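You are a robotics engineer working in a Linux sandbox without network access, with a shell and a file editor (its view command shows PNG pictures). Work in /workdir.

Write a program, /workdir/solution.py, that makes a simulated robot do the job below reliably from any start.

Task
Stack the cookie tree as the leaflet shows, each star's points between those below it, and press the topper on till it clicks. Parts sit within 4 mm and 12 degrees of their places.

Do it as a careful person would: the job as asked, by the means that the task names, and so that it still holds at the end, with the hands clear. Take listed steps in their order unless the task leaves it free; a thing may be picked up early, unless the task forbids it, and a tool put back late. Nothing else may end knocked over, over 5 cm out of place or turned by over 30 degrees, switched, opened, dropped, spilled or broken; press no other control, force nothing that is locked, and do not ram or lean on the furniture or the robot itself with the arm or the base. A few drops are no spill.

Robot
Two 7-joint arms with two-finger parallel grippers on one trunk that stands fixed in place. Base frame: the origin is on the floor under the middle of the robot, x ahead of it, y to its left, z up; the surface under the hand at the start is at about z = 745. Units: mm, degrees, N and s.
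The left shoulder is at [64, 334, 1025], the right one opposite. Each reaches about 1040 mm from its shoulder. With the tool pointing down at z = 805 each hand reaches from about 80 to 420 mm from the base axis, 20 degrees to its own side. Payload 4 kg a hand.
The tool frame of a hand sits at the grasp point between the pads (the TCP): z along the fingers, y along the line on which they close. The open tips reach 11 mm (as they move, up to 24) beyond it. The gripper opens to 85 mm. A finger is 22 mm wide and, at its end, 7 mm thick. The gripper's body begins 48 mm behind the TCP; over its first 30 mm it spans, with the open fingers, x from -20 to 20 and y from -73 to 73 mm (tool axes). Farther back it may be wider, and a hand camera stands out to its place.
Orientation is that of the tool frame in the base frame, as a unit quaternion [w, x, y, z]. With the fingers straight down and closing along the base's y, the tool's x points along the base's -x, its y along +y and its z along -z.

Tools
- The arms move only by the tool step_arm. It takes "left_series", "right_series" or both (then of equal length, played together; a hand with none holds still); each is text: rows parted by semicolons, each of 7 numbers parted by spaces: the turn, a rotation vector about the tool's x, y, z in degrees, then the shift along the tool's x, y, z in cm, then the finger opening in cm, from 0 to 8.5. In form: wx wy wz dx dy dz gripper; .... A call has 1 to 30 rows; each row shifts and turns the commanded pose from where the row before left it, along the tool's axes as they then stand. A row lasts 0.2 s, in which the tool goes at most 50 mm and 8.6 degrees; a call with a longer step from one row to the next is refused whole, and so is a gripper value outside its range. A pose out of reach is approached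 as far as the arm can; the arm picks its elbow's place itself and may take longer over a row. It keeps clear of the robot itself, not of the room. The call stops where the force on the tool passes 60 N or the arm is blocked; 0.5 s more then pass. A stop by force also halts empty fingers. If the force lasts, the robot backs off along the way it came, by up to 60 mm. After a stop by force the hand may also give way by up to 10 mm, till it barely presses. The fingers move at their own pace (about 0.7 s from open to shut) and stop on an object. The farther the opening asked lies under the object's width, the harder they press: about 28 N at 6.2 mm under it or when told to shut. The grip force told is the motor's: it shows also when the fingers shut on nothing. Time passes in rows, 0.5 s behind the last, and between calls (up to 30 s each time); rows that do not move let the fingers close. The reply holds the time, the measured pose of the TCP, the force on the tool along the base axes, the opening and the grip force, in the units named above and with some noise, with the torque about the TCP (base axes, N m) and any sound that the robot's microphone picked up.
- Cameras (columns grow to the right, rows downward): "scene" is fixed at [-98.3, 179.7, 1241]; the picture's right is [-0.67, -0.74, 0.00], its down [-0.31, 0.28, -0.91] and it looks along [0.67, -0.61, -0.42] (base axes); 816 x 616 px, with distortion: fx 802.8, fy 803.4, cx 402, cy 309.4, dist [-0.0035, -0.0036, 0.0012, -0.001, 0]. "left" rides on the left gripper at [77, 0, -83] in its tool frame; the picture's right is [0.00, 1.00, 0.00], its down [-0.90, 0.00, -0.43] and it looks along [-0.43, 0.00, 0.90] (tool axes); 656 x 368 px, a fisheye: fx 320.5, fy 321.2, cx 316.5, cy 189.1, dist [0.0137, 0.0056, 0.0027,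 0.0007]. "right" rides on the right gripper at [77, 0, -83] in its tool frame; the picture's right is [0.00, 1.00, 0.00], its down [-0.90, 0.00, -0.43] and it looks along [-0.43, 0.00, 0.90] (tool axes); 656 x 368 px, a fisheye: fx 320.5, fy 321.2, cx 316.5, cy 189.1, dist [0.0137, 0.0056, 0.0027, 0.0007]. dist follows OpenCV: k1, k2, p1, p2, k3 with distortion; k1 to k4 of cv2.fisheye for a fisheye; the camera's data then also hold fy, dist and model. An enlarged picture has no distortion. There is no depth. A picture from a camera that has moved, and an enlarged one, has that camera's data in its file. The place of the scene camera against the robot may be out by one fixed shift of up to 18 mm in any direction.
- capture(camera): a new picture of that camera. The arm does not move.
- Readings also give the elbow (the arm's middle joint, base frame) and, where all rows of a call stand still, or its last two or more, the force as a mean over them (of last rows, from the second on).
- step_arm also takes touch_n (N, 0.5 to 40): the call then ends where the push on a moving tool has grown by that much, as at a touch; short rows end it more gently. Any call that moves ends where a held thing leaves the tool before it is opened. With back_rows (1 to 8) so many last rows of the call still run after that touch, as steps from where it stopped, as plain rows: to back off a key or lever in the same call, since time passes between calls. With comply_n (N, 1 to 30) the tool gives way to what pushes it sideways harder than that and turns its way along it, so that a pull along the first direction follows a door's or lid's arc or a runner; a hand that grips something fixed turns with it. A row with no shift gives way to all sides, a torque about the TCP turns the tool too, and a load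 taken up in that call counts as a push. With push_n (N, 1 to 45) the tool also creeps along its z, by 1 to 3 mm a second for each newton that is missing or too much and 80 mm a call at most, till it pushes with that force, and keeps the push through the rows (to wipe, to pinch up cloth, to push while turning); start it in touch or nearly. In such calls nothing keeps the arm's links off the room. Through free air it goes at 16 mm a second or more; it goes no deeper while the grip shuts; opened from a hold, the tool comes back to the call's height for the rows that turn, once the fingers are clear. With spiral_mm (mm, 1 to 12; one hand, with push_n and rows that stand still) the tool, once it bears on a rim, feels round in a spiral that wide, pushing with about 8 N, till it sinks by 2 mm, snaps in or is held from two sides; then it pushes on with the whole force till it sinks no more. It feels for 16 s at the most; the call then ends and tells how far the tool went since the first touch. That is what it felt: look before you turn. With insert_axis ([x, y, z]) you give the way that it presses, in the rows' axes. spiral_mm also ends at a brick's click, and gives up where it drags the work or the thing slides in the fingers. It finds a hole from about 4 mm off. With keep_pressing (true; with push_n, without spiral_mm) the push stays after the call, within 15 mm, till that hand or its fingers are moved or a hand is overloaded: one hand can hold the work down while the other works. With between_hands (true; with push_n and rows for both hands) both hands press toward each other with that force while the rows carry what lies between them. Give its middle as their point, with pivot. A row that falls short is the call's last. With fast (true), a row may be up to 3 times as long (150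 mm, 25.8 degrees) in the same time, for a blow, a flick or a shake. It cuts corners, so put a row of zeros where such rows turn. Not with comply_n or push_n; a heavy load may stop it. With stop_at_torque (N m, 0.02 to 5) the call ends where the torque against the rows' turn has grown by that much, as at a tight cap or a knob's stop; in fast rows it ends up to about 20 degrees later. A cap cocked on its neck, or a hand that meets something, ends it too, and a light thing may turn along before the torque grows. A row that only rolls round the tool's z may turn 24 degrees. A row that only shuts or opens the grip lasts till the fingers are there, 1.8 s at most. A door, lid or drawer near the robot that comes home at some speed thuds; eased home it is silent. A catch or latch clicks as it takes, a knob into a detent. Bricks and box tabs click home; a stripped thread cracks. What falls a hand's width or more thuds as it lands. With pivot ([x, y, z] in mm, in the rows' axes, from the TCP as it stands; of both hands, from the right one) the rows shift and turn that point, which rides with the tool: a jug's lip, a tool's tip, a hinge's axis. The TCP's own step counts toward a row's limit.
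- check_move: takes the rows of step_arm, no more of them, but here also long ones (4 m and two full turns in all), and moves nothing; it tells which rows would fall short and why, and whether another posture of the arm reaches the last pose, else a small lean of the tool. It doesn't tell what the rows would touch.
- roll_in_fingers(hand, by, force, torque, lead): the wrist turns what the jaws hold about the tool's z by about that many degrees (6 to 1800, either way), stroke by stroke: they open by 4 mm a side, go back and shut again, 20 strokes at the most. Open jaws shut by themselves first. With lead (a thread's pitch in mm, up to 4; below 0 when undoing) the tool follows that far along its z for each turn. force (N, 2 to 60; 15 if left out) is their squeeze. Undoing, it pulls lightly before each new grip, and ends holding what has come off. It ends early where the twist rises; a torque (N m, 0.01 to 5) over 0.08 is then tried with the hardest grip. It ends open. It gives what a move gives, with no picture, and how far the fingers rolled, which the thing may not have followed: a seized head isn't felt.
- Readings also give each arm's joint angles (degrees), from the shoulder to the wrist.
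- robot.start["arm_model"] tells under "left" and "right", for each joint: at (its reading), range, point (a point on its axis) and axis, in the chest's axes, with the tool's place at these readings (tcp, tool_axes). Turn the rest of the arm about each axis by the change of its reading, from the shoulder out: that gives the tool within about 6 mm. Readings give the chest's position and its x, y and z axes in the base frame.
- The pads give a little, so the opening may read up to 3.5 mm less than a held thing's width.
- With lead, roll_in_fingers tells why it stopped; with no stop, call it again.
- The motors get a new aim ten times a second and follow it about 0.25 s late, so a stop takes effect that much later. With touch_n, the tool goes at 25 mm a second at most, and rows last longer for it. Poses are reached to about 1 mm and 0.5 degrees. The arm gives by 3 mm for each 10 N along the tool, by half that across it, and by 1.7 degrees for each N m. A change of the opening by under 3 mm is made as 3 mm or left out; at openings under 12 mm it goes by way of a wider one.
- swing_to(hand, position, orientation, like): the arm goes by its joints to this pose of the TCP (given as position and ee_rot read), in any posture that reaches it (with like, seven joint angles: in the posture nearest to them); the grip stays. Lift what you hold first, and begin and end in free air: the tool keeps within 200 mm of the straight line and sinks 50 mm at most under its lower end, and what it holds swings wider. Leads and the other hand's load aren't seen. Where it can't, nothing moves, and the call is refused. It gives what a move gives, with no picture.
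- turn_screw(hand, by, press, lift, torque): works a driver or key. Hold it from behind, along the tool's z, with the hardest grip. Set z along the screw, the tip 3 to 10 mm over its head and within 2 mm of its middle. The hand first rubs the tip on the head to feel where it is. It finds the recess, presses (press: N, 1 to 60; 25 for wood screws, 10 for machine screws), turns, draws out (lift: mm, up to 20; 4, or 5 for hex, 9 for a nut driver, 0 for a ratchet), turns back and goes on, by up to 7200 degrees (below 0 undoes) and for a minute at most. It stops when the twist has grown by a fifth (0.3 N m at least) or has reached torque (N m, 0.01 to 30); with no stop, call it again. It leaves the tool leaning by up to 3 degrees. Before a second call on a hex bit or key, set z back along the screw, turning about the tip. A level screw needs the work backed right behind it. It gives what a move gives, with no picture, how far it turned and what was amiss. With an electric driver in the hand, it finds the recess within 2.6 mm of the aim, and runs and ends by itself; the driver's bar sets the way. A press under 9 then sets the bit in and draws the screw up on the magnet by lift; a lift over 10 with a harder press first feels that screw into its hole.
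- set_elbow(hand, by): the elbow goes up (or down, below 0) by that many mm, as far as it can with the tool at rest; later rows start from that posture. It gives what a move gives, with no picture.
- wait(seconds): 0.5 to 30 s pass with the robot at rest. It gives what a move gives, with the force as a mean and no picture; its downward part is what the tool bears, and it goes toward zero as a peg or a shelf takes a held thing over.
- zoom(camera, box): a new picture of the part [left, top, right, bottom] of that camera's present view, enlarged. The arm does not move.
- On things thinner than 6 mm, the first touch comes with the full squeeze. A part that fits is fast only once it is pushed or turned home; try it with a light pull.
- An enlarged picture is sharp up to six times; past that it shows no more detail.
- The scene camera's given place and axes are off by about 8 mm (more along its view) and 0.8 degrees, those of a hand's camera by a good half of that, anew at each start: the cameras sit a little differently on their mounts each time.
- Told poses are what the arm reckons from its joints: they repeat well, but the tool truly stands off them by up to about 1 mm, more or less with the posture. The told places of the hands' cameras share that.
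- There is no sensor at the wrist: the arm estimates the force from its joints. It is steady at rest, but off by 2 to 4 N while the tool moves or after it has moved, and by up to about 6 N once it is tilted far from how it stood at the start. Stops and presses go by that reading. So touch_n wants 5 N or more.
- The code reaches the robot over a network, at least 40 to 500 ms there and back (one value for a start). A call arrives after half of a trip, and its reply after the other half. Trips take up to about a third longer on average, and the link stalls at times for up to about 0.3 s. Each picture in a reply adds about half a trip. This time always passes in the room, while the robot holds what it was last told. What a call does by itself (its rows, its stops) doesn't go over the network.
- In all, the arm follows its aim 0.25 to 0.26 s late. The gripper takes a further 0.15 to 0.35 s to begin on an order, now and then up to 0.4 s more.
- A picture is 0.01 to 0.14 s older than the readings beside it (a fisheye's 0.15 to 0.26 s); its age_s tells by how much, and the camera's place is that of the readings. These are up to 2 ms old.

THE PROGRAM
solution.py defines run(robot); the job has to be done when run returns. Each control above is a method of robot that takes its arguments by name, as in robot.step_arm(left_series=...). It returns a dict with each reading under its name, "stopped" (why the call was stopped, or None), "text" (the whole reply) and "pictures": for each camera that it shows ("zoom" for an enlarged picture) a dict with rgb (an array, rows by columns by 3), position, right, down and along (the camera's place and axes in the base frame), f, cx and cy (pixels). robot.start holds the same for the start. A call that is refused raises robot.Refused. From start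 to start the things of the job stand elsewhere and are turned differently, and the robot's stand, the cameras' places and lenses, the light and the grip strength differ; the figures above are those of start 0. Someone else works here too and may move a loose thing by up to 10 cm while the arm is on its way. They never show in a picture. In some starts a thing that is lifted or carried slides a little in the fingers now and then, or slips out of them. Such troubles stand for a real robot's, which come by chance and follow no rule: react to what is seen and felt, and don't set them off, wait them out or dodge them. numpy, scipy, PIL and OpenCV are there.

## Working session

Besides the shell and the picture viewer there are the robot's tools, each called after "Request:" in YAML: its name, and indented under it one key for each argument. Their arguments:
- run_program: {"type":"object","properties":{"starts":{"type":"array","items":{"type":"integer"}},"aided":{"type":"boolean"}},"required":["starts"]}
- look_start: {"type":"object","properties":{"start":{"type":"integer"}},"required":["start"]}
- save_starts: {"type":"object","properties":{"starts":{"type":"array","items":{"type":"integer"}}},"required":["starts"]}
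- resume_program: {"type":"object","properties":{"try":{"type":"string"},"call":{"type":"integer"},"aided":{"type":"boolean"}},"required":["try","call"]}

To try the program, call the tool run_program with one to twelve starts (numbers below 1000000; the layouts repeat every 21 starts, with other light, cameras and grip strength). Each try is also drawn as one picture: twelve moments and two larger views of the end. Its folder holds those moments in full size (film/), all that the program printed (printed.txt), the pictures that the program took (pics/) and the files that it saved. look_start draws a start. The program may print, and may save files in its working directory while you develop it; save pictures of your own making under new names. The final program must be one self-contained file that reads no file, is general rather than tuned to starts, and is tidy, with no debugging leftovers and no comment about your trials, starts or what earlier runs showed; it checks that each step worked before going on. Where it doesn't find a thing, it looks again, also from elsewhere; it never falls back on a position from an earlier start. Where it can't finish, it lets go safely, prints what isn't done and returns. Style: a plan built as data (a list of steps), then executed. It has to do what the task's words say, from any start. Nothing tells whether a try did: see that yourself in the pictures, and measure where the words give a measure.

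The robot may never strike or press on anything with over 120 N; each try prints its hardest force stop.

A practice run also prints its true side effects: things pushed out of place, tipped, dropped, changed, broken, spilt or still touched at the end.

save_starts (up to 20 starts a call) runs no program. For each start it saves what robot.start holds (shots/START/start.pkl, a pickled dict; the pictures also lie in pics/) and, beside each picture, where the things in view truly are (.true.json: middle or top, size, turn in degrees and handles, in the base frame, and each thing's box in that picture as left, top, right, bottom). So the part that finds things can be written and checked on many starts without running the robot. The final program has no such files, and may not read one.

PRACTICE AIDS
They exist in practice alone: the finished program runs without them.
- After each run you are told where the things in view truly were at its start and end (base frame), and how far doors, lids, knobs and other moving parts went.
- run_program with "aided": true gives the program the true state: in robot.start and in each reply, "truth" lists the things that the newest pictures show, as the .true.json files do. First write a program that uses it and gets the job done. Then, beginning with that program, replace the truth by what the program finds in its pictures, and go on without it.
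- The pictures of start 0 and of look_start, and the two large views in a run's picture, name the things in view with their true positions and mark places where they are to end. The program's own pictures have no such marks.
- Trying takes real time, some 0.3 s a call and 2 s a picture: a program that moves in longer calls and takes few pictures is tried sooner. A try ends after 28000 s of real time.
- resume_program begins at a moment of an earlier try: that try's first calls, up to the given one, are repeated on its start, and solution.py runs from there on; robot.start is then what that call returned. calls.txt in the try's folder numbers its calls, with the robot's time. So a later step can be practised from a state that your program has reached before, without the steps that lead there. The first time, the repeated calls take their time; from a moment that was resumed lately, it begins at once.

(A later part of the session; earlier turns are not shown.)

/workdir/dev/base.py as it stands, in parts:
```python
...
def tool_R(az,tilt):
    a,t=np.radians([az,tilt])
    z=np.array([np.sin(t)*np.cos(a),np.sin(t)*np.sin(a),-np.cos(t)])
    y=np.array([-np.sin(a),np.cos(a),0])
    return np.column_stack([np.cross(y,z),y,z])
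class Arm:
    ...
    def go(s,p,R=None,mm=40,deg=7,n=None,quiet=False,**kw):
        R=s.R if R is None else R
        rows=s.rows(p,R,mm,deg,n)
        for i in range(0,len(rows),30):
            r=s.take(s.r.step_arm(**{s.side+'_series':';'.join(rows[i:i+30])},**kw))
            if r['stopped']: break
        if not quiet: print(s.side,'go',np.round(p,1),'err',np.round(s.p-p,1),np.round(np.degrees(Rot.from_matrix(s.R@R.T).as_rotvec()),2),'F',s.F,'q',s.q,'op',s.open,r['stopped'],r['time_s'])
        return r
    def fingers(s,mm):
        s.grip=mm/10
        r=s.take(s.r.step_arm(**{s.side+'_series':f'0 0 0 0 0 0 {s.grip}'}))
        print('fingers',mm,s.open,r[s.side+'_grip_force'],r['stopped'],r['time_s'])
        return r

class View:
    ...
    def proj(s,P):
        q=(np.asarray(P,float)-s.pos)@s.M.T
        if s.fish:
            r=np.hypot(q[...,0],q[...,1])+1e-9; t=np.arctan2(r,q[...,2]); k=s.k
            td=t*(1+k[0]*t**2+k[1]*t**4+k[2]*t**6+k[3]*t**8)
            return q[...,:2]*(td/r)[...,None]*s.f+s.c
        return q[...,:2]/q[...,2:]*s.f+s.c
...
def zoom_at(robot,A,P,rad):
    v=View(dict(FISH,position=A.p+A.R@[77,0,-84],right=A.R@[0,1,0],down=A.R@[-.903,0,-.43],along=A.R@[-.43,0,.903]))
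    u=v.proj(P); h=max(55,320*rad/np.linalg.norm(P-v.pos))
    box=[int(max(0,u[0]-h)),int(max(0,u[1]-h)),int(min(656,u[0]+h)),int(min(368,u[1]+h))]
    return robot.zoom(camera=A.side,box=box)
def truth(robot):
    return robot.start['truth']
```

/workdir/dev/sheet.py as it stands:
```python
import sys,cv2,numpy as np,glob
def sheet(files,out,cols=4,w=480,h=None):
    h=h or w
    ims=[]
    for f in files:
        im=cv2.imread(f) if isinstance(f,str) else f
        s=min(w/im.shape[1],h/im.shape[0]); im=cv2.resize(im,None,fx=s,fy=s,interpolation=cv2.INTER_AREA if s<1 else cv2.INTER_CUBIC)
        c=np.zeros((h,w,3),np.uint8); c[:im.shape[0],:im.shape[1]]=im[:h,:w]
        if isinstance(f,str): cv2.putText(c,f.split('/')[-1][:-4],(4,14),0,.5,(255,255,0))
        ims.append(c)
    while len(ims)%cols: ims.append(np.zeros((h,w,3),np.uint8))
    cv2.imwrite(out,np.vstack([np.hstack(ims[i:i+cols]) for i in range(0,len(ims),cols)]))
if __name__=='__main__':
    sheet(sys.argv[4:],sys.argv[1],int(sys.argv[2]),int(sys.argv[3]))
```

View /workdir/pics/a.png

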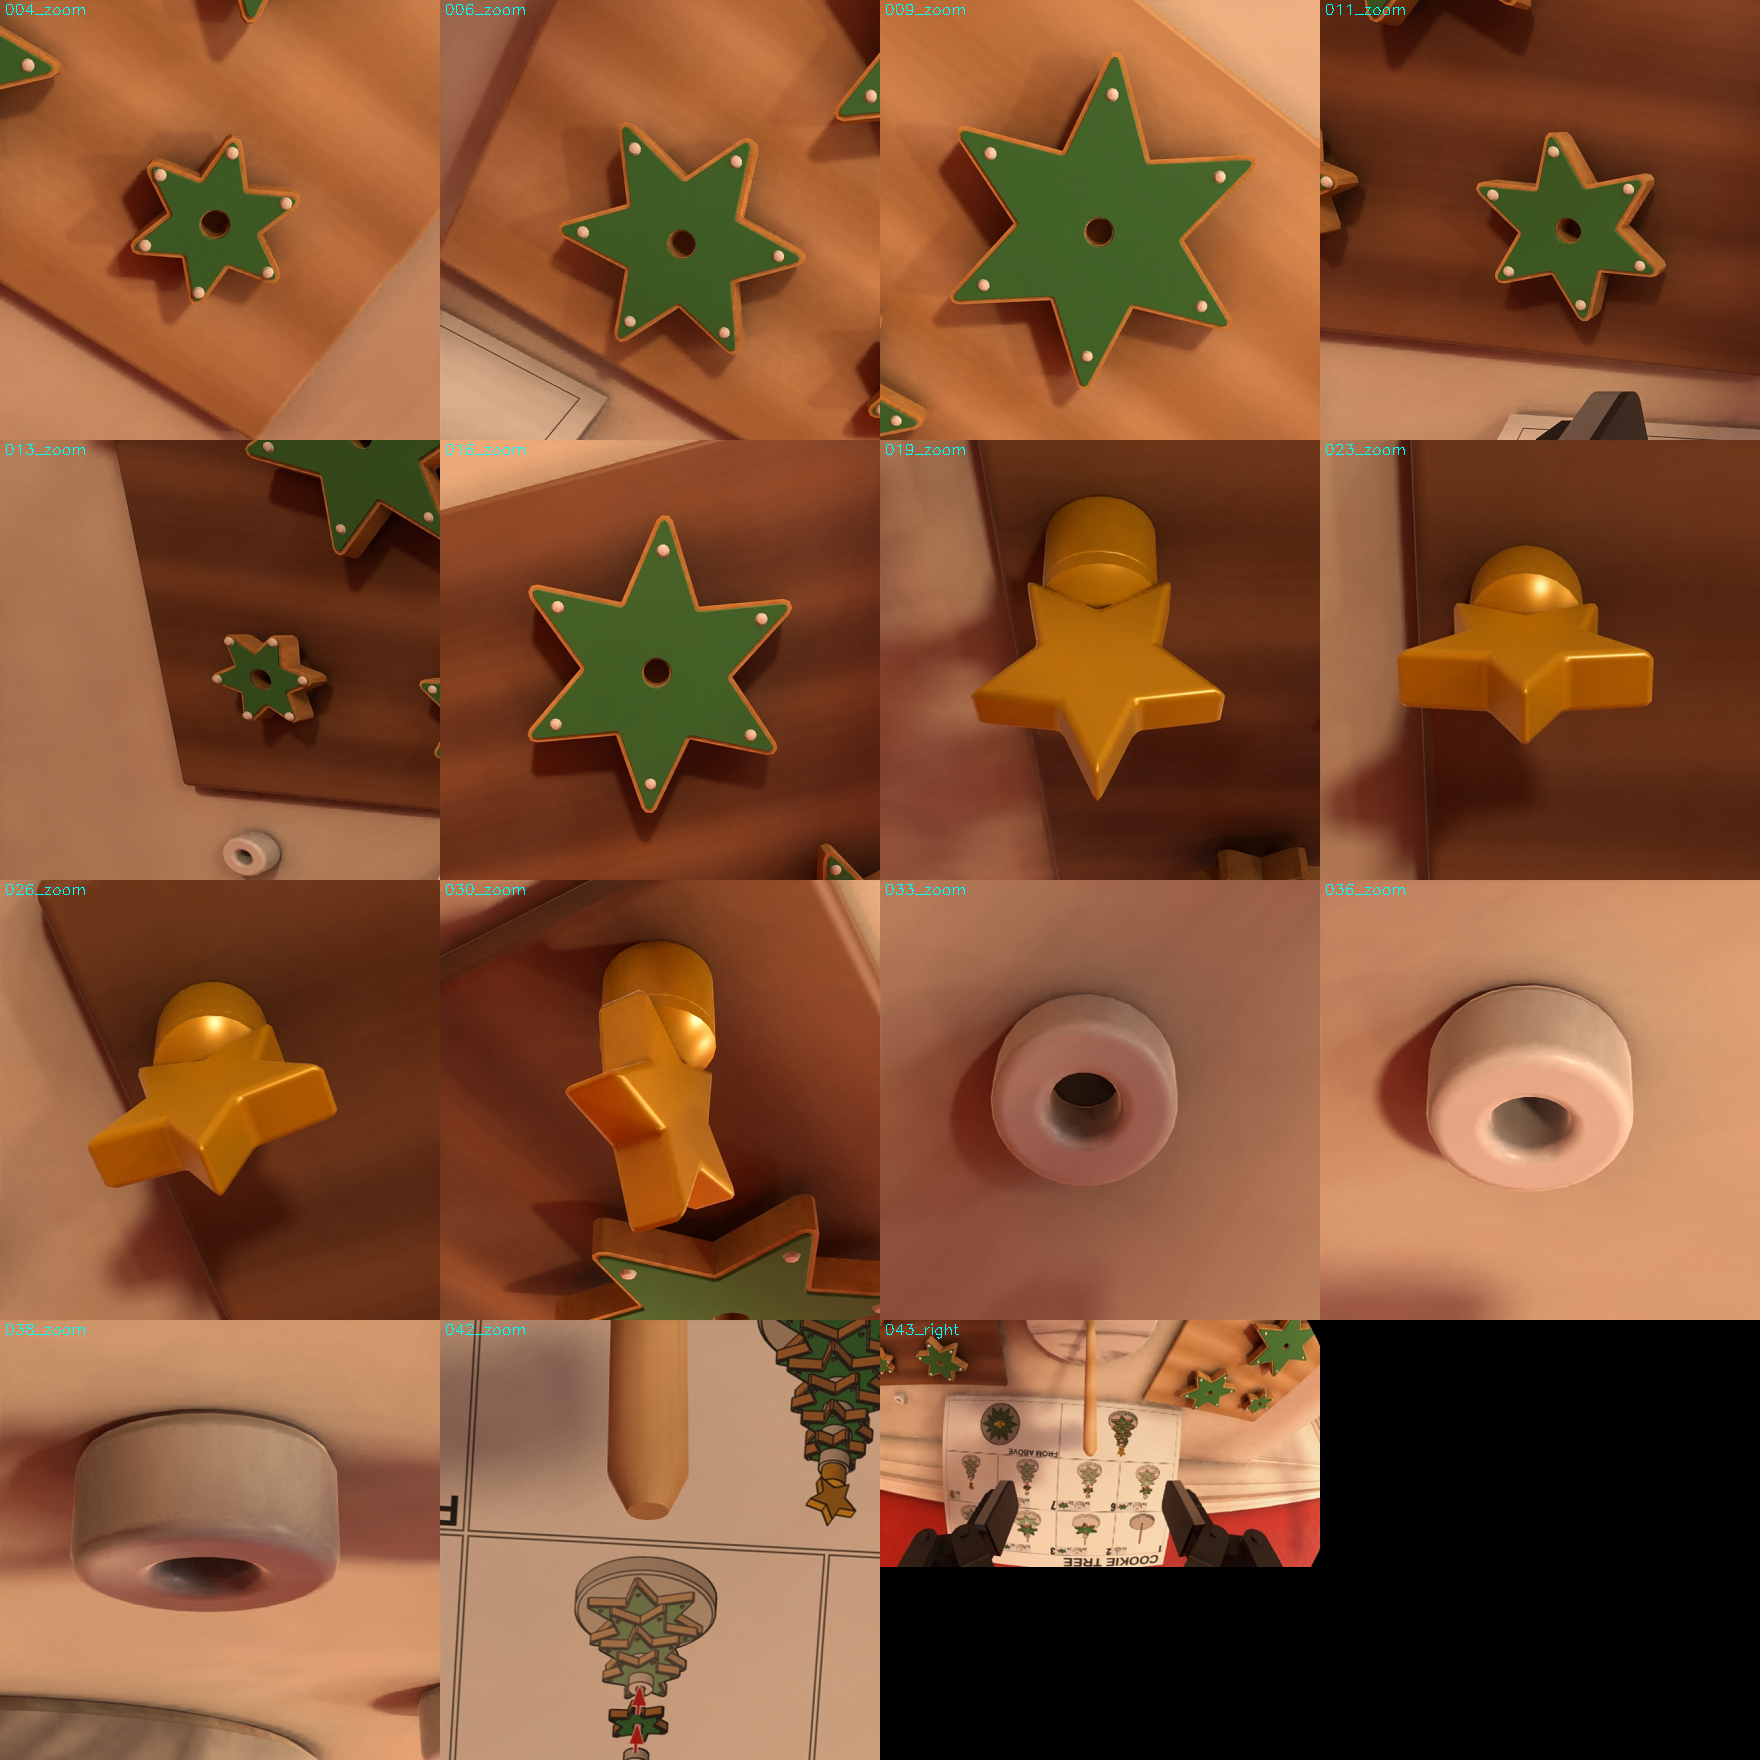

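```bash
cd /workdir; cat > dev/meas.py <<'E'
import sys,json; sys.path.insert(0,'dev')
from base import *
from scipy.optimize import least_squares
from scipy.ndimage import map_coordinates
def load(f):
    c=json.load(open(f[:-4]+'.json')); c['rgb']=cv2.imread(f)[...,::-1].copy(); return View(c)
if __name__=='__main__':
  out=[]
  for n,c,yaw in (('009',(572,-190),-90),('016',(572,-680),-77),('006',(694,-245),-64),('011',(694,-625),-51),('004',(687,-130),-38),('013',(687,-740),-25)):
    v=load(f'runs/006_start0/pics/{n}_zoom.png')
    s=0.2; g=np.arange(-75,75,s)
    a=np.radians(yaw); ex=np.array([np.cos(a),np.sin(a),0]); ey=np.array([-np.sin(a),np.cos(a),0])
    P=np.array([*c,772.])+g[None,:,None]*ex+g[:,None,None]*ey
    u=v.proj(P).astype(np.float32)
    im=cv2.remap(v.rgb,u[...,0],u[...,1],cv2.INTER_CUBIC); f=im.astype(float)
    G=(f[...,1]-f[...,0])/(f.sum(2)+20)
    m=(G>0).astype(np.uint8)
    N,lab,st,ce=cv2.connectedComponentsWithStats(m); k=min((i for i in range(1,N) if st[i,4]>2000),key=lambda i:np.hypot(*(ce[i]-375)))
    cs,h=cv2.findContours((lab==k).astype(np.uint8),cv2.RETR_CCOMP,cv2.CHAIN_APPROX_NONE)
    o=max(cs,key=len)[:,0]*s-75; M=cv2.moments(max(cs,key=len)); ctr=np.array([M['m10'],M['m01']])/M['m00']*s-75
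    o=o-ctr; r=np.hypot(*o.T); t=np.degrees(np.arctan2(o[:,1],o[:,0]))
    def res(p):
        tt=np.radians(np.abs((t-p[2]+30)%60-30)); x,y=r*np.cos(tt),r*np.sin(tt)
        A=np.array([p[0],0]);B=p[1]*np.array([np.cos(np.pi/6),.5]); d=(B-A)/np.linalg.norm(B-A)
        return (x-A[0])*d[1]-(y-A[1])*d[0]
    p=least_squares(res,[r.max(),r.min(),0],loss='cauchy',f_scale=.2).x
    holes=[(round(np.hypot(*(q[:,0].mean(0)*s-75-ctr)),1),round(np.sqrt(cv2.contourArea(q)/np.pi)*s,2)) for q in cs if len(q)>30 and len(q)<400]
    print(n,'ctr',ctr.round(1),'apex,notch,yaw',p.round(2),'rmax',r.max().round(2),holes)
    out.append(im[250:560,310:750,::-1])
  from sheet import sheet
  sheet(out,'pics/a.png',3,600,423)
E
python3 dev/meas.py
```

```text
009 ctr [ 1.9 -1.5] apex,notch,yaw [60.92 28.7  -0.12] rmax 58.96 [(np.float64(47.1), np.float64(2.4)), (np.float64(47.1), np.float64(2.41)), (np.float64(47.0), np.float64(2.39)), (np.float64(47.0), np.float64(2.38)), (np.float64(0.0), np.float64(5.49)), (np.float64(46.9), np.float64(2.38)), (np.float64(46.9), np.float64(2.38))]
016 ctr [ 0.5 -2.7] apex,notch,yaw [53.49 25.23 -0.1 ] rmax 51.63 [(np.float64(42.0), np.float64(2.47)), (np.float64(41.9), np.float64(2.47)), (np.float64(41.7), np.float64(2.44)), (np.float64(42.0), np.float64(2.45)), (np.float64(0.0), np.float64(5.53)), (np.float64(41.6), np.float64(2.44)), (np.float64(41.7), np.float64(2.43))]
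006 ctr [ 1.4 -2.2] apex,notch,yaw [46.11 21.77 -0.08] rmax 44.18 [(np.float64(36.8), np.float64(2.46)), (np.float64(36.5), np.float64(2.44)), (np.float64(36.7), np.float64(2.42)), (np.float64(36.4), np.float64(2.4)), (np.float64(0.1), np.float64(5.47)), (np.float64(36.5), np.float64(2.41)), (np.float64(36.3), np.float64(2.39))]
011 ctr [-1. -3.] apex,notch,yaw [38.3  18.42 -0.13] rmax 36.99 [(np.float64(31.8), np.float64(2.47)), (np.float64(30.7), np.float64(2.44)), (np.float64(0.3), np.float64(5.42)), (np.float64(30.7), np.float64(2.45))]
004 ctr [ 0.8 -2.1] apex,notch,yaw [30.95 14.82 -0.06] rmax 25.4 [(np.float64(0.1), np.float64(5.51))]
013 ctr [-0.7 -3.2] apex,notch,yaw [24.31 11.95 -0.26] rmax 20.41 [(np.float64(0.1), np.float64(5.36))]
```

View /workdir/pics/a.png

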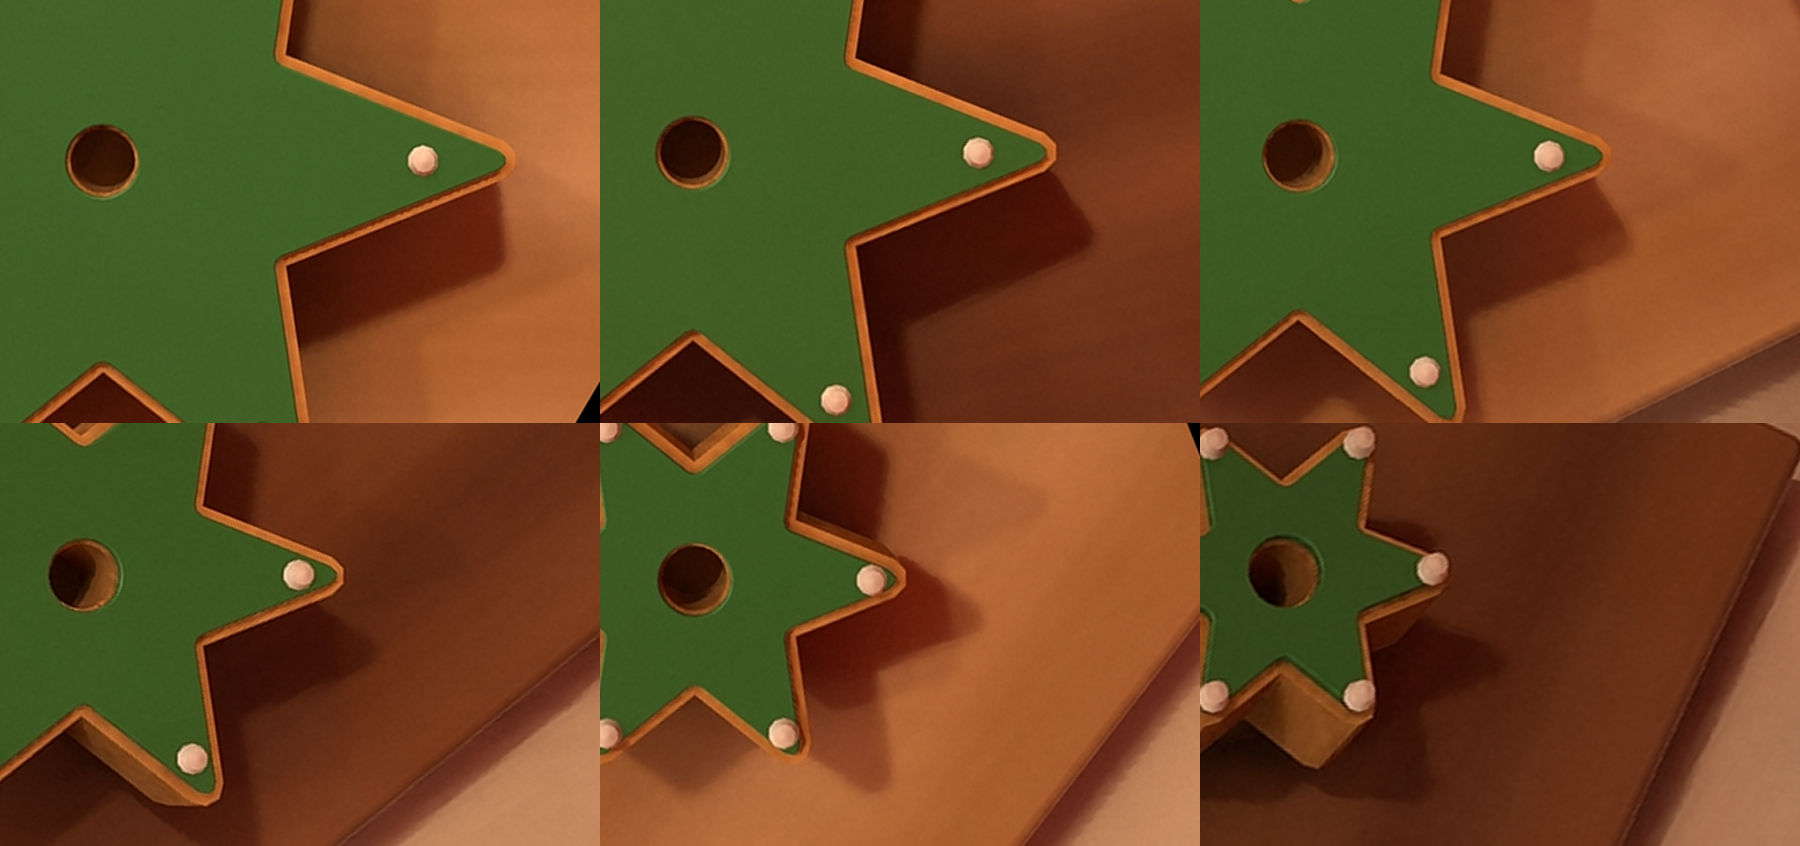

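```bash
cd /workdir; cat > dev/e4.py <<'E'
def ext(w): return 24-(57.15-np.sqrt(57.15**2-(w/2-5.1)**2))*13/13.9
def run(robot):
    L=Arm(robot,'left'); R=Arm(robot,'right')
    L.go([350,300,1150],tool_R(0,0),quiet=True)
    T=truth(robot)
    get=lambda n:[t for t in T if t['name'].startswith(n)]
    D=np.array(get('marble')[0]['centre']); D[2]=919
    mints=sorted(get('ring'),key=lambda t:t['centre'][0])
    up=np.array([0,0,1.])
    def fine(p,Rt,**kw):
        r=R.go(p,Rt,quiet=True,**kw)
        return r
    def job(bot,az,tilt,width,lead,seat,paz,rad,h,inset=6):
        Rt=tool_R(az,tilt); f=np.array([np.cos(np.radians(az)),np.sin(np.radians(az)),0])
        corner=bot-f*(lead+inset)+up*1.5
        tcp=corner-Rt@[11,0,ext(width)]
        held=Rt.T@(bot-tcp)
        R.grip=min(85,width+16)/10
        R.go([R.p[0],R.p[1],980],quiet=True)
        R.go([tcp[0],tcp[1],980],Rt,quiet=True)
        R.go(tcp+up*70,Rt,quiet=True); zoom_at(robot,R,bot+up*h/2,rad)
        R.go(tcp+up*10,Rt,quiet=True)
        R.go(tcp,Rt,touch_n=6); zoom_at(robot,R,bot+up*h/2,rad)
        R.fingers(max(0,width-8)); zoom_at(robot,R,bot+up*h/2,rad)
        R.go([tcp[0],tcp[1],980],Rt,quiet=True)
        Rp=tool_R(paz,tilt)
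        at=lambda z:np.array([D[0],D[1],z])-Rp@held
        R.go(at(965),Rp,quiet=True)
        R.go(at(925),Rp); zoom_at(robot,R,D+up*8,rad)
        r=R.go(at(905),Rp,mm=4,touch_n=8); zoom_at(robot,R,D+up*-5,rad)
        if seat<900:
            R.go(at((905+seat)/2),Rp,mm=5,touch_n=8)
            R.go(at(seat+6),Rp,mm=5,touch_n=8)
        R.go(at(seat-3),Rp,mm=2,touch_n=6); print('seat',(R.p+R.R@held).round(1)); zoom_at(robot,R,R.p+R.R@held+up*h/2,rad)
        R.fingers(min(85,width+10))
        R.go(R.p-Rp[:,2]*60,Rp,quiet=True); zoom_at(robot,R,np.array([D[0],D[1],seat+h]),rad)
    seat=765
    for k,(n,Rr) in enumerate(zip(['giant','large','broad','medium','small','tiny'],[62.5,55,47.5,40,32.5,26])):
        t=get(n)[0]; c=np.array(t['centre']); c[2]=761
        rad=np.degrees(np.arctan2(c[1]+334,c[0]-64))
        az=rad+10+(t['yaw']+30-rad-10)%60
        print('==',n,az)
        job(c,az,20,Rr+2.6,Rr*.866-1,seat,[0,30][k%2],Rr+10,11)
        seat+=11
        c=np.array(mints[k]['centre']); c[2]=745
        rad=np.degrees(np.arctan2(c[1]+334,c[0]-64))
        print('== mint',c)
        job(c,rad+(15 if np.hypot(c[0]-64,c[1]+334)>520 else 60 if k else 30),38,25,0,seat,20,20,12,inset=5)
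        seat+=12
    t=get('gold')[0]; c=np.array(t['centre']); c[2]=755
    Rt=tool_R(0,25); print('== topper')
    tcp=c+up*4-Rt@[5,0,ext(21)]; held=Rt.T@(c-tcp)
    R.grip=7
    R.go([R.p[0],R.p[1],990],quiet=True); R.go([tcp[0],tcp[1],990],Rt,quiet=True)
    zoom_at(robot,R,D,80)
    print(R.last['truth'])
E
cat dev/base.py dev/e4.py > solution.py
```

```text
(no output)
```

Request:
run_program:
  starts: [0]
  aided: true

```text
start 0: the program ran to its end; ended at 329 s after 268 calls; force stops 0; side effects: none; picture: runs/007_start0/film.png
truly, at the start (base frame, mm): marble cookie stand middle [621.0, -436.0, 832.0], turned 2.0 degrees; giant star cookie middle [572.0, -190.0, 766.0], turned -90.0 degrees; ring mint middle [514.0, -390.0, 751.0], turned 92.0 degrees; large star cookie middle [572.0, -680.0, 766.0], turned -77.0 degrees; ring mint middle [448.0, -482.0, 751.0], turned 142.0 degrees; broad star cookie middle [694.0, -245.0, 766.0], turned -64.0 degrees; ring mint middle [472.0, -24.0, 751.0], turned 108.0 degrees; medium star cookie middle [694.0, -625.0, 766.0], turned -51.0 degrees; ring mint middle [554.0, -862.0, 751.0], turned -73.0 degrees; small star cookie middle [687.0, -130.0, 766.0], turned -38.0 degrees; ring mint middle [379.0, -664.0, 751.0], turned 99.0 degrees; tiny star cookie middle [687.0, -740.0, 766.0], turned -25.0 degrees; ring mint middle [798.0, -780.0, 751.0], turned -16.0 degrees; gold sugar topper middle [532.0, -790.0, 781.0], turned -90.0 degrees; pale cooling board middle [627.0, -195.0, 753.0], turned -90.0 degrees
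truly, at the end (base frame, mm): marble cookie stand middle [621.0, -436.0, 832.0], turned 2.0 degrees; giant star cookie middle [621.0, -436.0, 772.0], turned -150.0 degrees; ring mint middle [622.0, -436.0, 852.0], turned 59.0 degrees; large star cookie middle [621.0, -436.0, 795.0], turned -60.0 degrees; ring mint middle [622.0, -436.0, 807.0], turned 124.0 degrees; broad star cookie middle [622.0, -436.0, 818.0], turned -91.0 degrees; ring mint middle [621.0, -436.0, 829.0], turned 32.0 degrees; medium star cookie middle [621.0, -436.0, 841.0], turned -61.0 degrees; ring mint middle [621.0, -437.0, 875.0], turned -20.0 degrees; small star cookie middle [620.0, -436.0, 864.0], turned -92.0 degrees; ring mint middle [622.0, -436.0, 784.0], turned 133.0 degrees; tiny star cookie middle [621.0, -436.0, 887.0], turned 1.0 degrees; ring mint middle [841.0, -856.0, 751.0], turned -18.0 degrees; gold sugar topper middle [532.0, -790.0, 781.0], turned -91.0 degrees; dark cooling board middle [627.0, -675.0, 753.0], turned -90.0 degrees
.11] F [2.2, -0.3, -0.8] q [-29.8, 28.1, -6.3, 109.0, -59.4, 26.7, -84.6] op 17.1 None 319.2
right go [ 610.8 -439.7  914.8] err [-0.2  0.   2.7] [ 0.01 -0.16 -0.15] F [1.2, 0.7, 2.2] q [-30.6, 28.8, -7.3, 109.5, -60.9, 25.8, -82.6] op 17.1 None 320.8
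seat [ 620.9 -436.   890.7]
fingers 35 35.3 0.0 None 322.5
== topper
[{'name': 'marble cookie stand', 'centre': [621.0, -436.0, 832.0], 'size': [140.0, 140.0, 174.0], 'yaw': 2.0, 'tilt': 0, 'foot_top_z': [745.0, 919.0]}, {'name': 'giant star cookie', 'centre': [621.0, -436.0, 772.0], 'size': [125.0, 110.0, 11.0], 'yaw': -150.0, 'tilt': 0, 'foot_top_z': [767.0, 778.0]}, {'name': 'ring mint', 'centre': [622.0, -436.0, 852.0], 'size': [25.0, 25.0, 12.0], 'yaw': 59.0, 'tilt': 0, 'foot_top_z': [846.0, 858.0]}, {'name': 'large star cookie', 'centre': [621.0, -436.0, 795.0], 'size': [110.0, 97.0, 11.0], 'yaw': -60.0, 'tilt': 0, 'foot_top_z': [790.0, 801.0]}, {'name': 'ring mint', 'centre': [622.0, -436.0, 807.0], 'size': [25.0, 25.0, 12.0], 'yaw': 124.0, 'tilt': 0, 'foot_top_z': [801.0, 813.0]}, {'name': 'broad star cookie', 'centre': [622.0, -436.0, 818.0], 'size': [95.0, 84.0, 11.0], 'yaw': -91.0, 'tilt': 0, 'foot_top_z': [813.0, 824.0]}, {'name': 'ring mint', 'centre': [621.0, -436.0, 829.0], 'size': [25.0, 25.0, 12.0], 'yaw': 32.0, 'tilt': 0, 'foot_top_z': [823.0, 835.0]}, {'name': 'medium star cookie', 'centre': [621.0, -436.0, 841.0], 'size': [80.0, 71.0, 11.0], 'yaw': -61.0, 'tilt': 0, 'foot_top_z': [835.0, 846.0]}, {'name': 'ring mint', 'centre': [621.0, -437.0, 875.0], 'size': [25.0, 25.0, 12.0], 'yaw': -20.0, 'tilt': 0, 'foot_top_z': [869.0, 881.0]}, {'name': 'small star cookie', 'centre': [620.0, -436.0, 864.0], 'size': [65.0, 58.0, 11.0], 'yaw': -92.0, 'tilt': 0, 'foot_top_z': [858.0, 869.0]}, {'name': 'ring mint', 'centre': [622.0, -436.0, 784.0], 'size': [25.0, 25.0, 12.0], 'yaw': 133.0, 'tilt': 0, 'foot_top_z': [778.0, 790.0]}, {'name': 'tiny star cookie', 'centre': [621.0, -436.0, 887.0], 'size': [52.0, 47.0, 11.0], 'yaw': 1.0, 'tilt': 0, 'foot_top_z': [881.0, 892.0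]}, {'name': 'ring mint', 'centre': [841.0, -856.0, 751.0], 'size': [25.0, 25.0, 12.0], 'yaw': -18.0, 'tilt': 0, 'foot_top_z': [745.0, 757.0]}, {'name': 'gold sugar topper', 'centre': [532.0, -790.0, 781.0], 'size': [40.0, 21.0, 52.0], 'yaw': -91.0, 'tilt': 0, 'foot_top_z': [755.0, 807.0]}, {'name': 'dark cooling board', 'centre': [627.0, -675.0, 753.0], 'size': [270.0, 260.0, 16.0], 'yaw': -90.0, 'tilt': 0, 'foot_top_z': [745.0, 761.0]}]
```

```bash
cd /workdir; d=$(ls -d runs/* | tail -1); echo $d; cut -c1-220 $d/printed.txt | sed 's/ q \[[^]]*\]//; s/right go //' | head -60
```

```text
runs/007_start0
== giant 60.00000000000001
[ 544.6 -237.4  782.6] err [0.1 0.9 0.7] [-0.11 -0.01  0.04] F [2.0, -0.5, -0.3] op 81.2 None 11.0
fingers 57.099999999999994 62.9 19.8 None 13.1
[ 566.2 -436.   946.6] err [ 0.1 -0.8  0.6] [ 0.29  0.08 -0.3 ] F [0.6, -0.2, -1.6] op 62.9 None 18.3
[ 566.2 -436.   926.6] err [-0.8 -0.1 -0.6] [0.   0.08 0.  ] F [1.3, 0.5, 0.1] op 62.9 None 20.3
[ 566.2 -436.   856.6] err [ 0.8 -0.2 -0. ] [0.   0.08 0.  ] F [1.3, 0.0, -0.7] op 62.9 None 24.0
[ 566.2 -436.   792.6] err [1.1 0.1 0.1] [0.   0.08 0.  ] F [0.8, -0.5, -0.8] op 62.9 None 27.2
[ 566.2 -436.   783.6] err [0.2 0.3 6.7] [-0.25 -0.04  0.07] F [0.5, -0.5, -0.1] op 62.9 stopped in row 5 (right hand): the force on the tool changed by as much a
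seat [ 621.2 -435.7  768.7]
fingers 75.1 76.0 0.0 None 30.4
== mint [ 379. -664.  745.]
[ 368.6 -661.   771.8] err [-0.2 -0.2  0.5] [0.16 0.01 0.33] F [1.1, -1.2, -0.9] op 40.9 None 40.7
fingers 17 23.6 27.0 None 43.0
[ 610.8 -439.7  951.8] err [-0.6 -1.   0.3] [ 0.16 -0.17  0.15] F [1.6, -0.5, -0.1] op 23.6 None 48.6
[ 610.8 -439.7  931.8] err [-0.2 -0.7 -0.5] [-0.22  0.28  0.28] F [0.7, -0.8, -2.4] op 23.6 None 50.6
[ 610.8 -439.7  867.3] err [0.2 0.1 0.4] [ 0.1  -0.03 -0.11] F [0.2, -0.6, -1.1] op 23.6 None 54.1
[ 610.8 -439.7  808.8] err [0.4 0.4 0.1] [-0.1   0.08 -0.3 ] F [-0.9, -0.6, -0.5] op 23.6 None 57.1
[ 610.8 -439.7  799.8] err [-0.   0.5  5.3] [-0.13 -0.18 -0.08] F [0.2, 1.1, -0.4] op 23.6 stopped in row 5 (right hand): the force on the tool changed by as much
seat [ 621.1 -435.6  778.3]
fingers 35 34.7 0.1 None 60.5
== large 13.0
[ 524.4 -691.   784.3] err [ 0.  -0.2 -0.4] [-0.34  0.26  0.  ] F [1.0, 0.0, -0.5] op 73.5 None 69.5
fingers 49.6 55.2 24.7 None 71.7
[ 578.7 -460.4  948.3] err [ 0.4 -0.3 -0.2] [-0.2  -0.09 -0.02] F [0.7, -0.3, -1.1] op 55.5 None 76.7
[ 578.7 -460.4  928.3] err [0.  0.4 0.1] [ 0.21 -0.33  0.02] F [1.5, -0.7, -0.8] op 55.5 None 78.6
[ 578.7 -460.4  869.8] err [-0.1  0.3 -0.9] [-0.05  0.2   0.  ] F [1.9, -0.7, -0.2] op 55.5 None 81.9
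[ 578.7 -460.4  817.3] err [-0.5  0.8 -0.2] [-0.05  0.2   0.  ] F [1.4, 0.2, -0.9] op 55.5 None 84.7
[ 578.7 -460.4  808.3] err [ 0.  -0.3  1.3] [ 0.27 -0.2   0.16] F [-1.4, 0.6, 2.1] op 55.5 None 86.3
seat [ 621.  -436.   786.6]
fingers 67.6 67.6 0.2 None 87.8
== mint [ 448. -482.  745.]
[ 439.6 -488.8  771.8] err [-0.1  0.3 -0.4] [-0.16  0.19  0.09] F [2.1, 1.1, -0.8] op 41.5 None 95.9
fingers 17 24.5 27.2 None 98.1
[ 610.8 -439.7  951.8] err [1.4 0.8 0.6] [-0.09 -0.21  0.19] F [0.8, -0.4, -1.6] op 24.5 None 104.3
[ 610.8 -439.7  931.8] err [-0.5  0.  -0.4] [ 0.05 -0.15 -0.26] F [1.7, -0.2, 0.1] op 24.5 None 106.3
[ 610.8 -439.7  878.8] err [-0.3  0.1  0.2] [ 0.05 -0.15 -0.26] F [1.0, 0.9, -0.9] op 24.5 None 109.4
[ 610.8 -439.7  831.8] err [-0.6  0.5  0.7] [-0.32  0.26  0.24] F [1.2, -0.2, -1.1] op 24.5 None 112.0
[ 610.8 -439.7  822.8] err [-0.1  0.3  4.4] [-0.01 -0.05  0.21] F [0.3, 0.2, 0.1] op 24.5 stopped in row 5 (right hand): the force on the tool changed by as much 
seat [ 620.9 -435.7  800.4]
fingers 35 35.3 0.1 None 115.3
== broad 26.0
[ 655.5 -263.8  785.7] err [ 0.  -0.3  0. ] [ 0.01  0.15 -0.29] F [0.5, 0.6, -0.9] op 66.3 None 123.7
fingers 42.1 47.7 22.3 None 125.9
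[ 578.1 -436.   949.7] err [ 0.3  0.1 -1.1] [-0.07  0.19 -0.25] F [1.0, 0.2, -1.2] op 47.7 None 130.4
[ 578.1 -436.   929.7] err [ 0.1 -0.3  1. ] [ 0.17 -0.04 -0.32] F [-0.8, -1.8, 0.1] op 47.7 None 132.2
[ 578.1 -436.   882.7] err [-0.1 -0.4 -0.4] [ 0.19 -0.15  0.27] F [1.8, 0.3, -0.9] op 47.7 None 135.1
[ 578.1 -436.   841.7] err [ 0.2 -0.4  0.6] [-0.51  0.08  0.26] F [-0.6, -1.6, -0.1] op 47.7 None 137.5
[ 578.1 -436.   832.7] err [-0.3 -0.3  1.9] [ 0.13 -0.17 -0.09] F [-1.8, -1.7, 2.7] op 47.7 None 139.2
seat [ 620.7 -436.3  810.1]
fingers 60.1 60.5 0.1 None 141.0
== mint [472. -24. 745.]
[473.4 -34.7 771.8] err [0.2 0.8 0.5] [-0.13  0.05 -0.43] F [1.1, 0.2, 0.1] op 41.5 None 151.0
fingers 17 24.8 27.2 None 153.0
[ 610.8 -439.7  951.8] err [-0.2 -0.3 -0.5] [-0.03  0.31  0.1 ] F [1.7, -0.6, -0.6] op 24.8 None 159.3
[ 610.8 -439.7  931.8] err [0.7 0.2 0.5] [ 0.26  0.15 -0.3 ] F [0.8, -0.9, -1.2] op 24.8 None 161.2
[ 610.8 -439.7  890.3] err [ 0.3  0.1 -0.4] [-0.08 -0.06  0.07] F [0.7, -0.5, -1.7] op 24.8 None 163.8
[ 610.8 -439.7  854.8] err [ 0.1 -0.4  1.2] [-0.08 -0.06  0.07] F [0.8, -0.1, -1.1] op 24.8 None 166.1
[ 610.8 -439.7  845.8] err [-0.1 -0.3  5.4] [-0.08 -0.06  0.07] F [0.0, -0.1, 0.7] op 24.8 stopped in row 6 (right hand): the force on the tool changed by as muc
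seat [ 620.9 -436.3  824.4]
fingers 35 34.7 0.0 None 169.4
```

```bash
cd /workdir; d=runs/007_start0; cut -c1-420 $d/printed.txt | sed 's/right go //' | grep -m1 stopped; cut -c1-170 $d/printed.txt | sed 's/right go //' | tail -32 | grep -v "^\[{" | sed -n '1,3p;11,23p'; ls $d/pics/*zoom.png | wc -l; python3 dev/sheet.py pics/a.png 7 280 $(ls $d/pics/*zoom.png | sed -n '1,14p;71,85p' | head -28)
```

```text
[ 566.2 -436.   783.6] err [0.2 0.3 6.7] [-0.25 -0.04  0.07] F [0.5, -0.5, -0.1] q [-10.6, 38.2, 6.0, 112.7, -41.8, 12.8, -125.6] op 62.9 stopped in row 5 (right hand): the force on the tool changed by as much as was asked; the commanded pose now lies on the row's line, as far along as the tool got 28.9
== mint [ 554. -862.  745.]
[ 544.8 -856.2  771.8] err [0.3 0.9 0.1] [-0.12  0.15  0.15] F [1.1, -0.5, 0.0] q [-59.4, 55.8, -11.4, 87.8, -70.9, 5.2, -86.8] op 40.9 None 256.4
fingers 17 25.1 27.1 None 258.5
== tiny 5.0
[ 661.9 -742.2  788.2] err [-0.3  0.4 -0.5] [-0.04 -0.06 -0.12] F [2.0, -0.3, -0.3] q [-34.2, 62.2, 15.6, 56.0, -35.7, 53.1, -115.6] op 44.3 None 281.4
fingers 20.6 26.7 23.9 None 283.5
[ 599.2 -448.6  952.2] err [-0.4  1.5 -0.3] [-0.16 -0.2  -0.13] F [1.1, 0.5, -1.4] q [-13.8, 28.6, 10.8, 90.5, -27.1, 51.6, -112.1] op 26.7 None 290.9
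[ 599.2 -448.6  932.2] err [ 0.1 -0.6 -0.2] [0.16 0.12 0.28] F [-1.2, 0.4, -0.5] q [-14.6, 30.4, 10.2, 91.5, -28.1, 49.7, -110.1] op 26.7 None 292.8
[ 599.2 -448.6  919.7] err [ 0.3 -0.   1.5] [0.05 0.09 0.26] F [-2.0, 0.0, 0.7] q [-14.7, 31.2, 9.9, 92.5, -28.8, 48.0, -109.3] op 26.7 None 294.2
[ 599.2 -448.6  913.2] err [-0.1 -0.2 -1.1] [-0.22 -0.33 -0.27] F [-0.1, 1.1, 0.6] q [-14.7, 31.5, 9.6, 94.0, -29.4, 45.7, -108.7] op 26.7 None 295.3
[ 599.2 -448.6  904.2] err [-0.1  0.1  4.4] [ 0.06 -0.14 -0.09] F [0.9, 0.6, 0.7] q [-15.1, 31.9, 9.4, 94.0, -29.9, 45.6, -108.1] op 26.7 stopped in row 4 (right
seat [ 621.  -435.9  881.5]
fingers 38.6 38.4 0.1 None 298.5
== mint [ 798. -780.  745.]
[ 787.6 -777.   771.8] err [-0.5  0.6 -0.7] [-0.2   0.32  0.03] F [0.6, 0.1, -0.2] q [-30.4, 70.6, 15.5, 48.8, -48.4, 31.6, -129.8] op 41.2 None 307.9
fingers 17 17.1 0.1 None 309.3
85
```

View /workdir/pics/a.png

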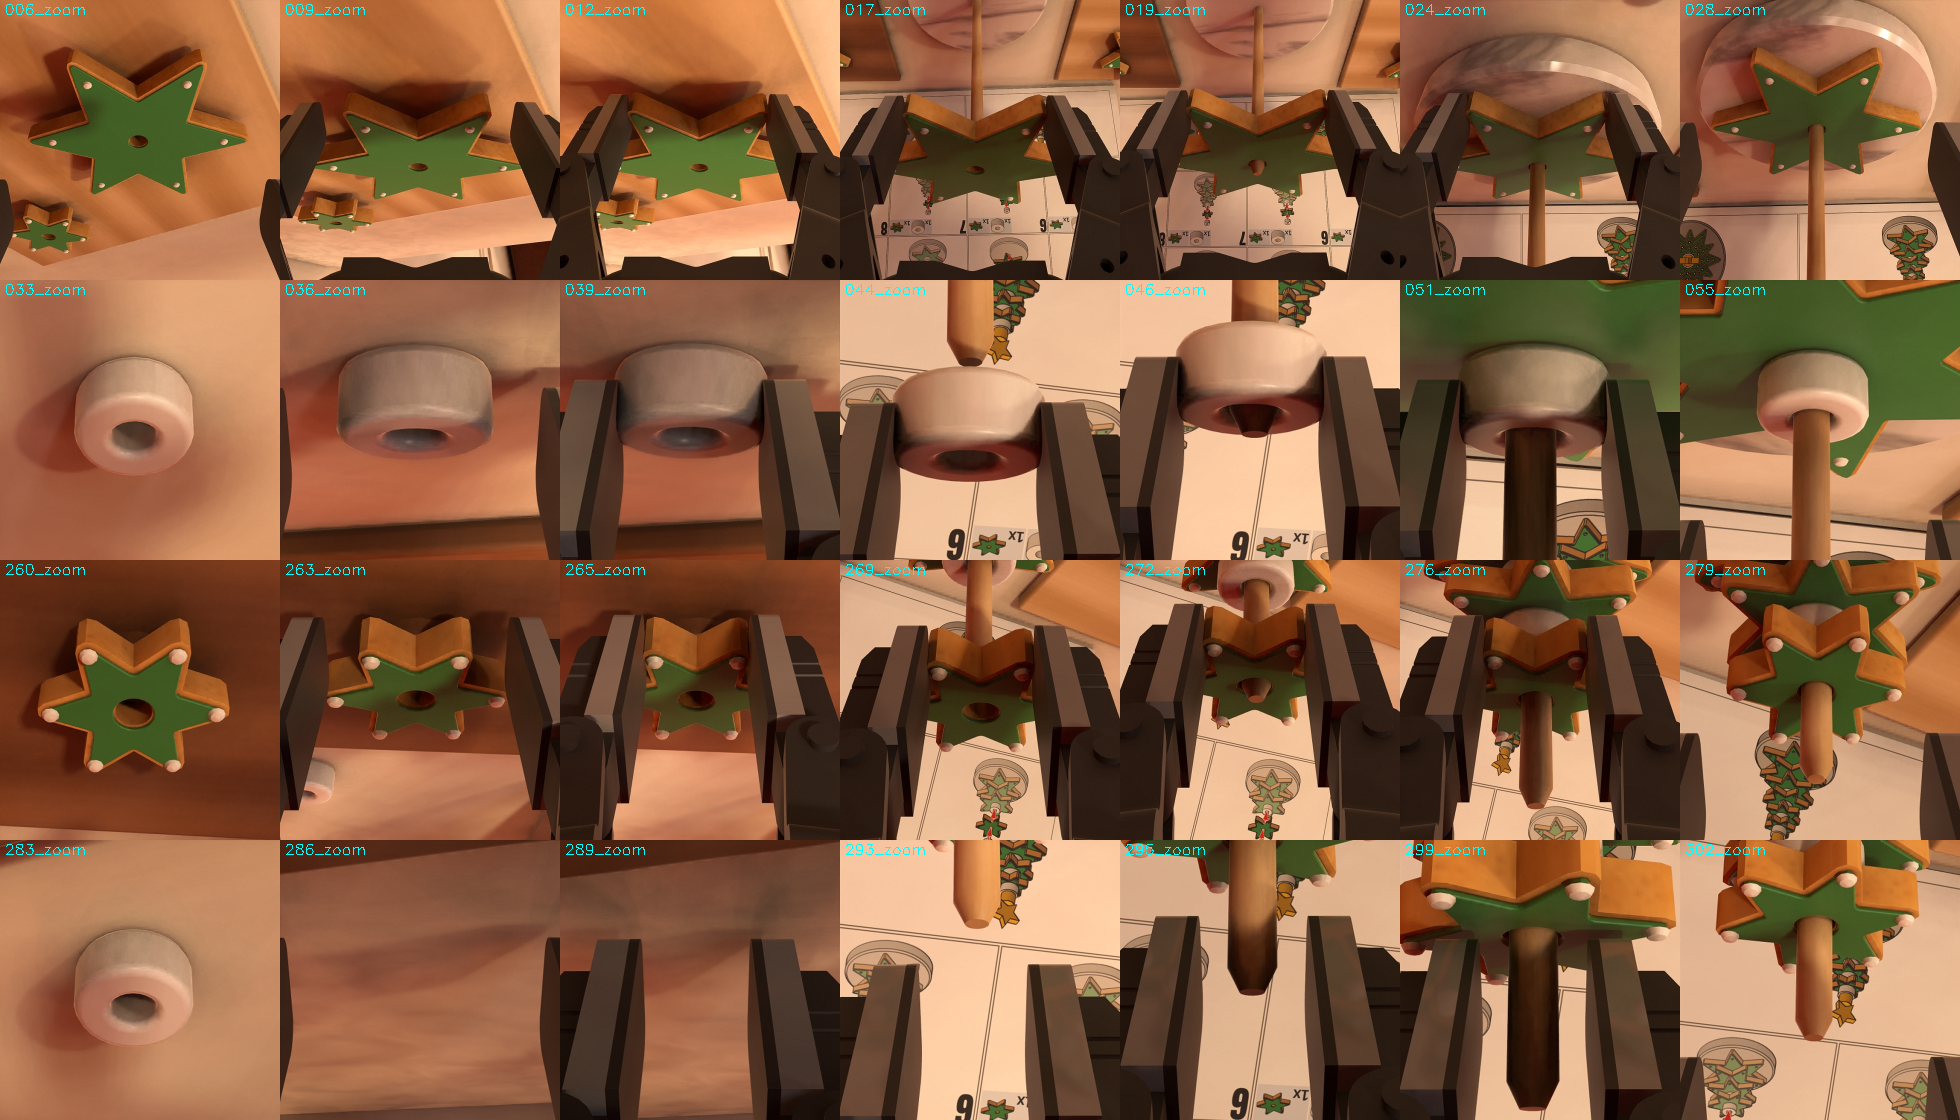

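```bash
cd /workdir; cat > dev/e5.py <<'E'
def run(robot):
    L=Arm(robot,'left'); R=Arm(robot,'right')
    L.go([L.p[0],L.p[1],max(L.p[2],1060)],quiet=True)
    L.go([350,330,1100],tool_R(0,0),quiet=True)
    out=[]
    for p,az,tilt in (([370,-790,1020],0,0),([580,-760,1040],0,18),([610,-450,1040],10,15),([590,-110,1040],35,15),([380,-120,1020],50,0),([370,-450,1020],5,0)):
        R.go(p,tool_R(az,tilt))
        r=robot.capture(camera='right'); out.append((R.last['right_position'],R.last['right_ee_rot'],R.q,r['truth']))
        robot.zoom(camera='right',box=[136,0,496,280])
    pickle.dump(out,open('truth.pkl','wb'))
E
cat dev/base.py dev/e5.py > solution.py
```

```text
(no output)
```

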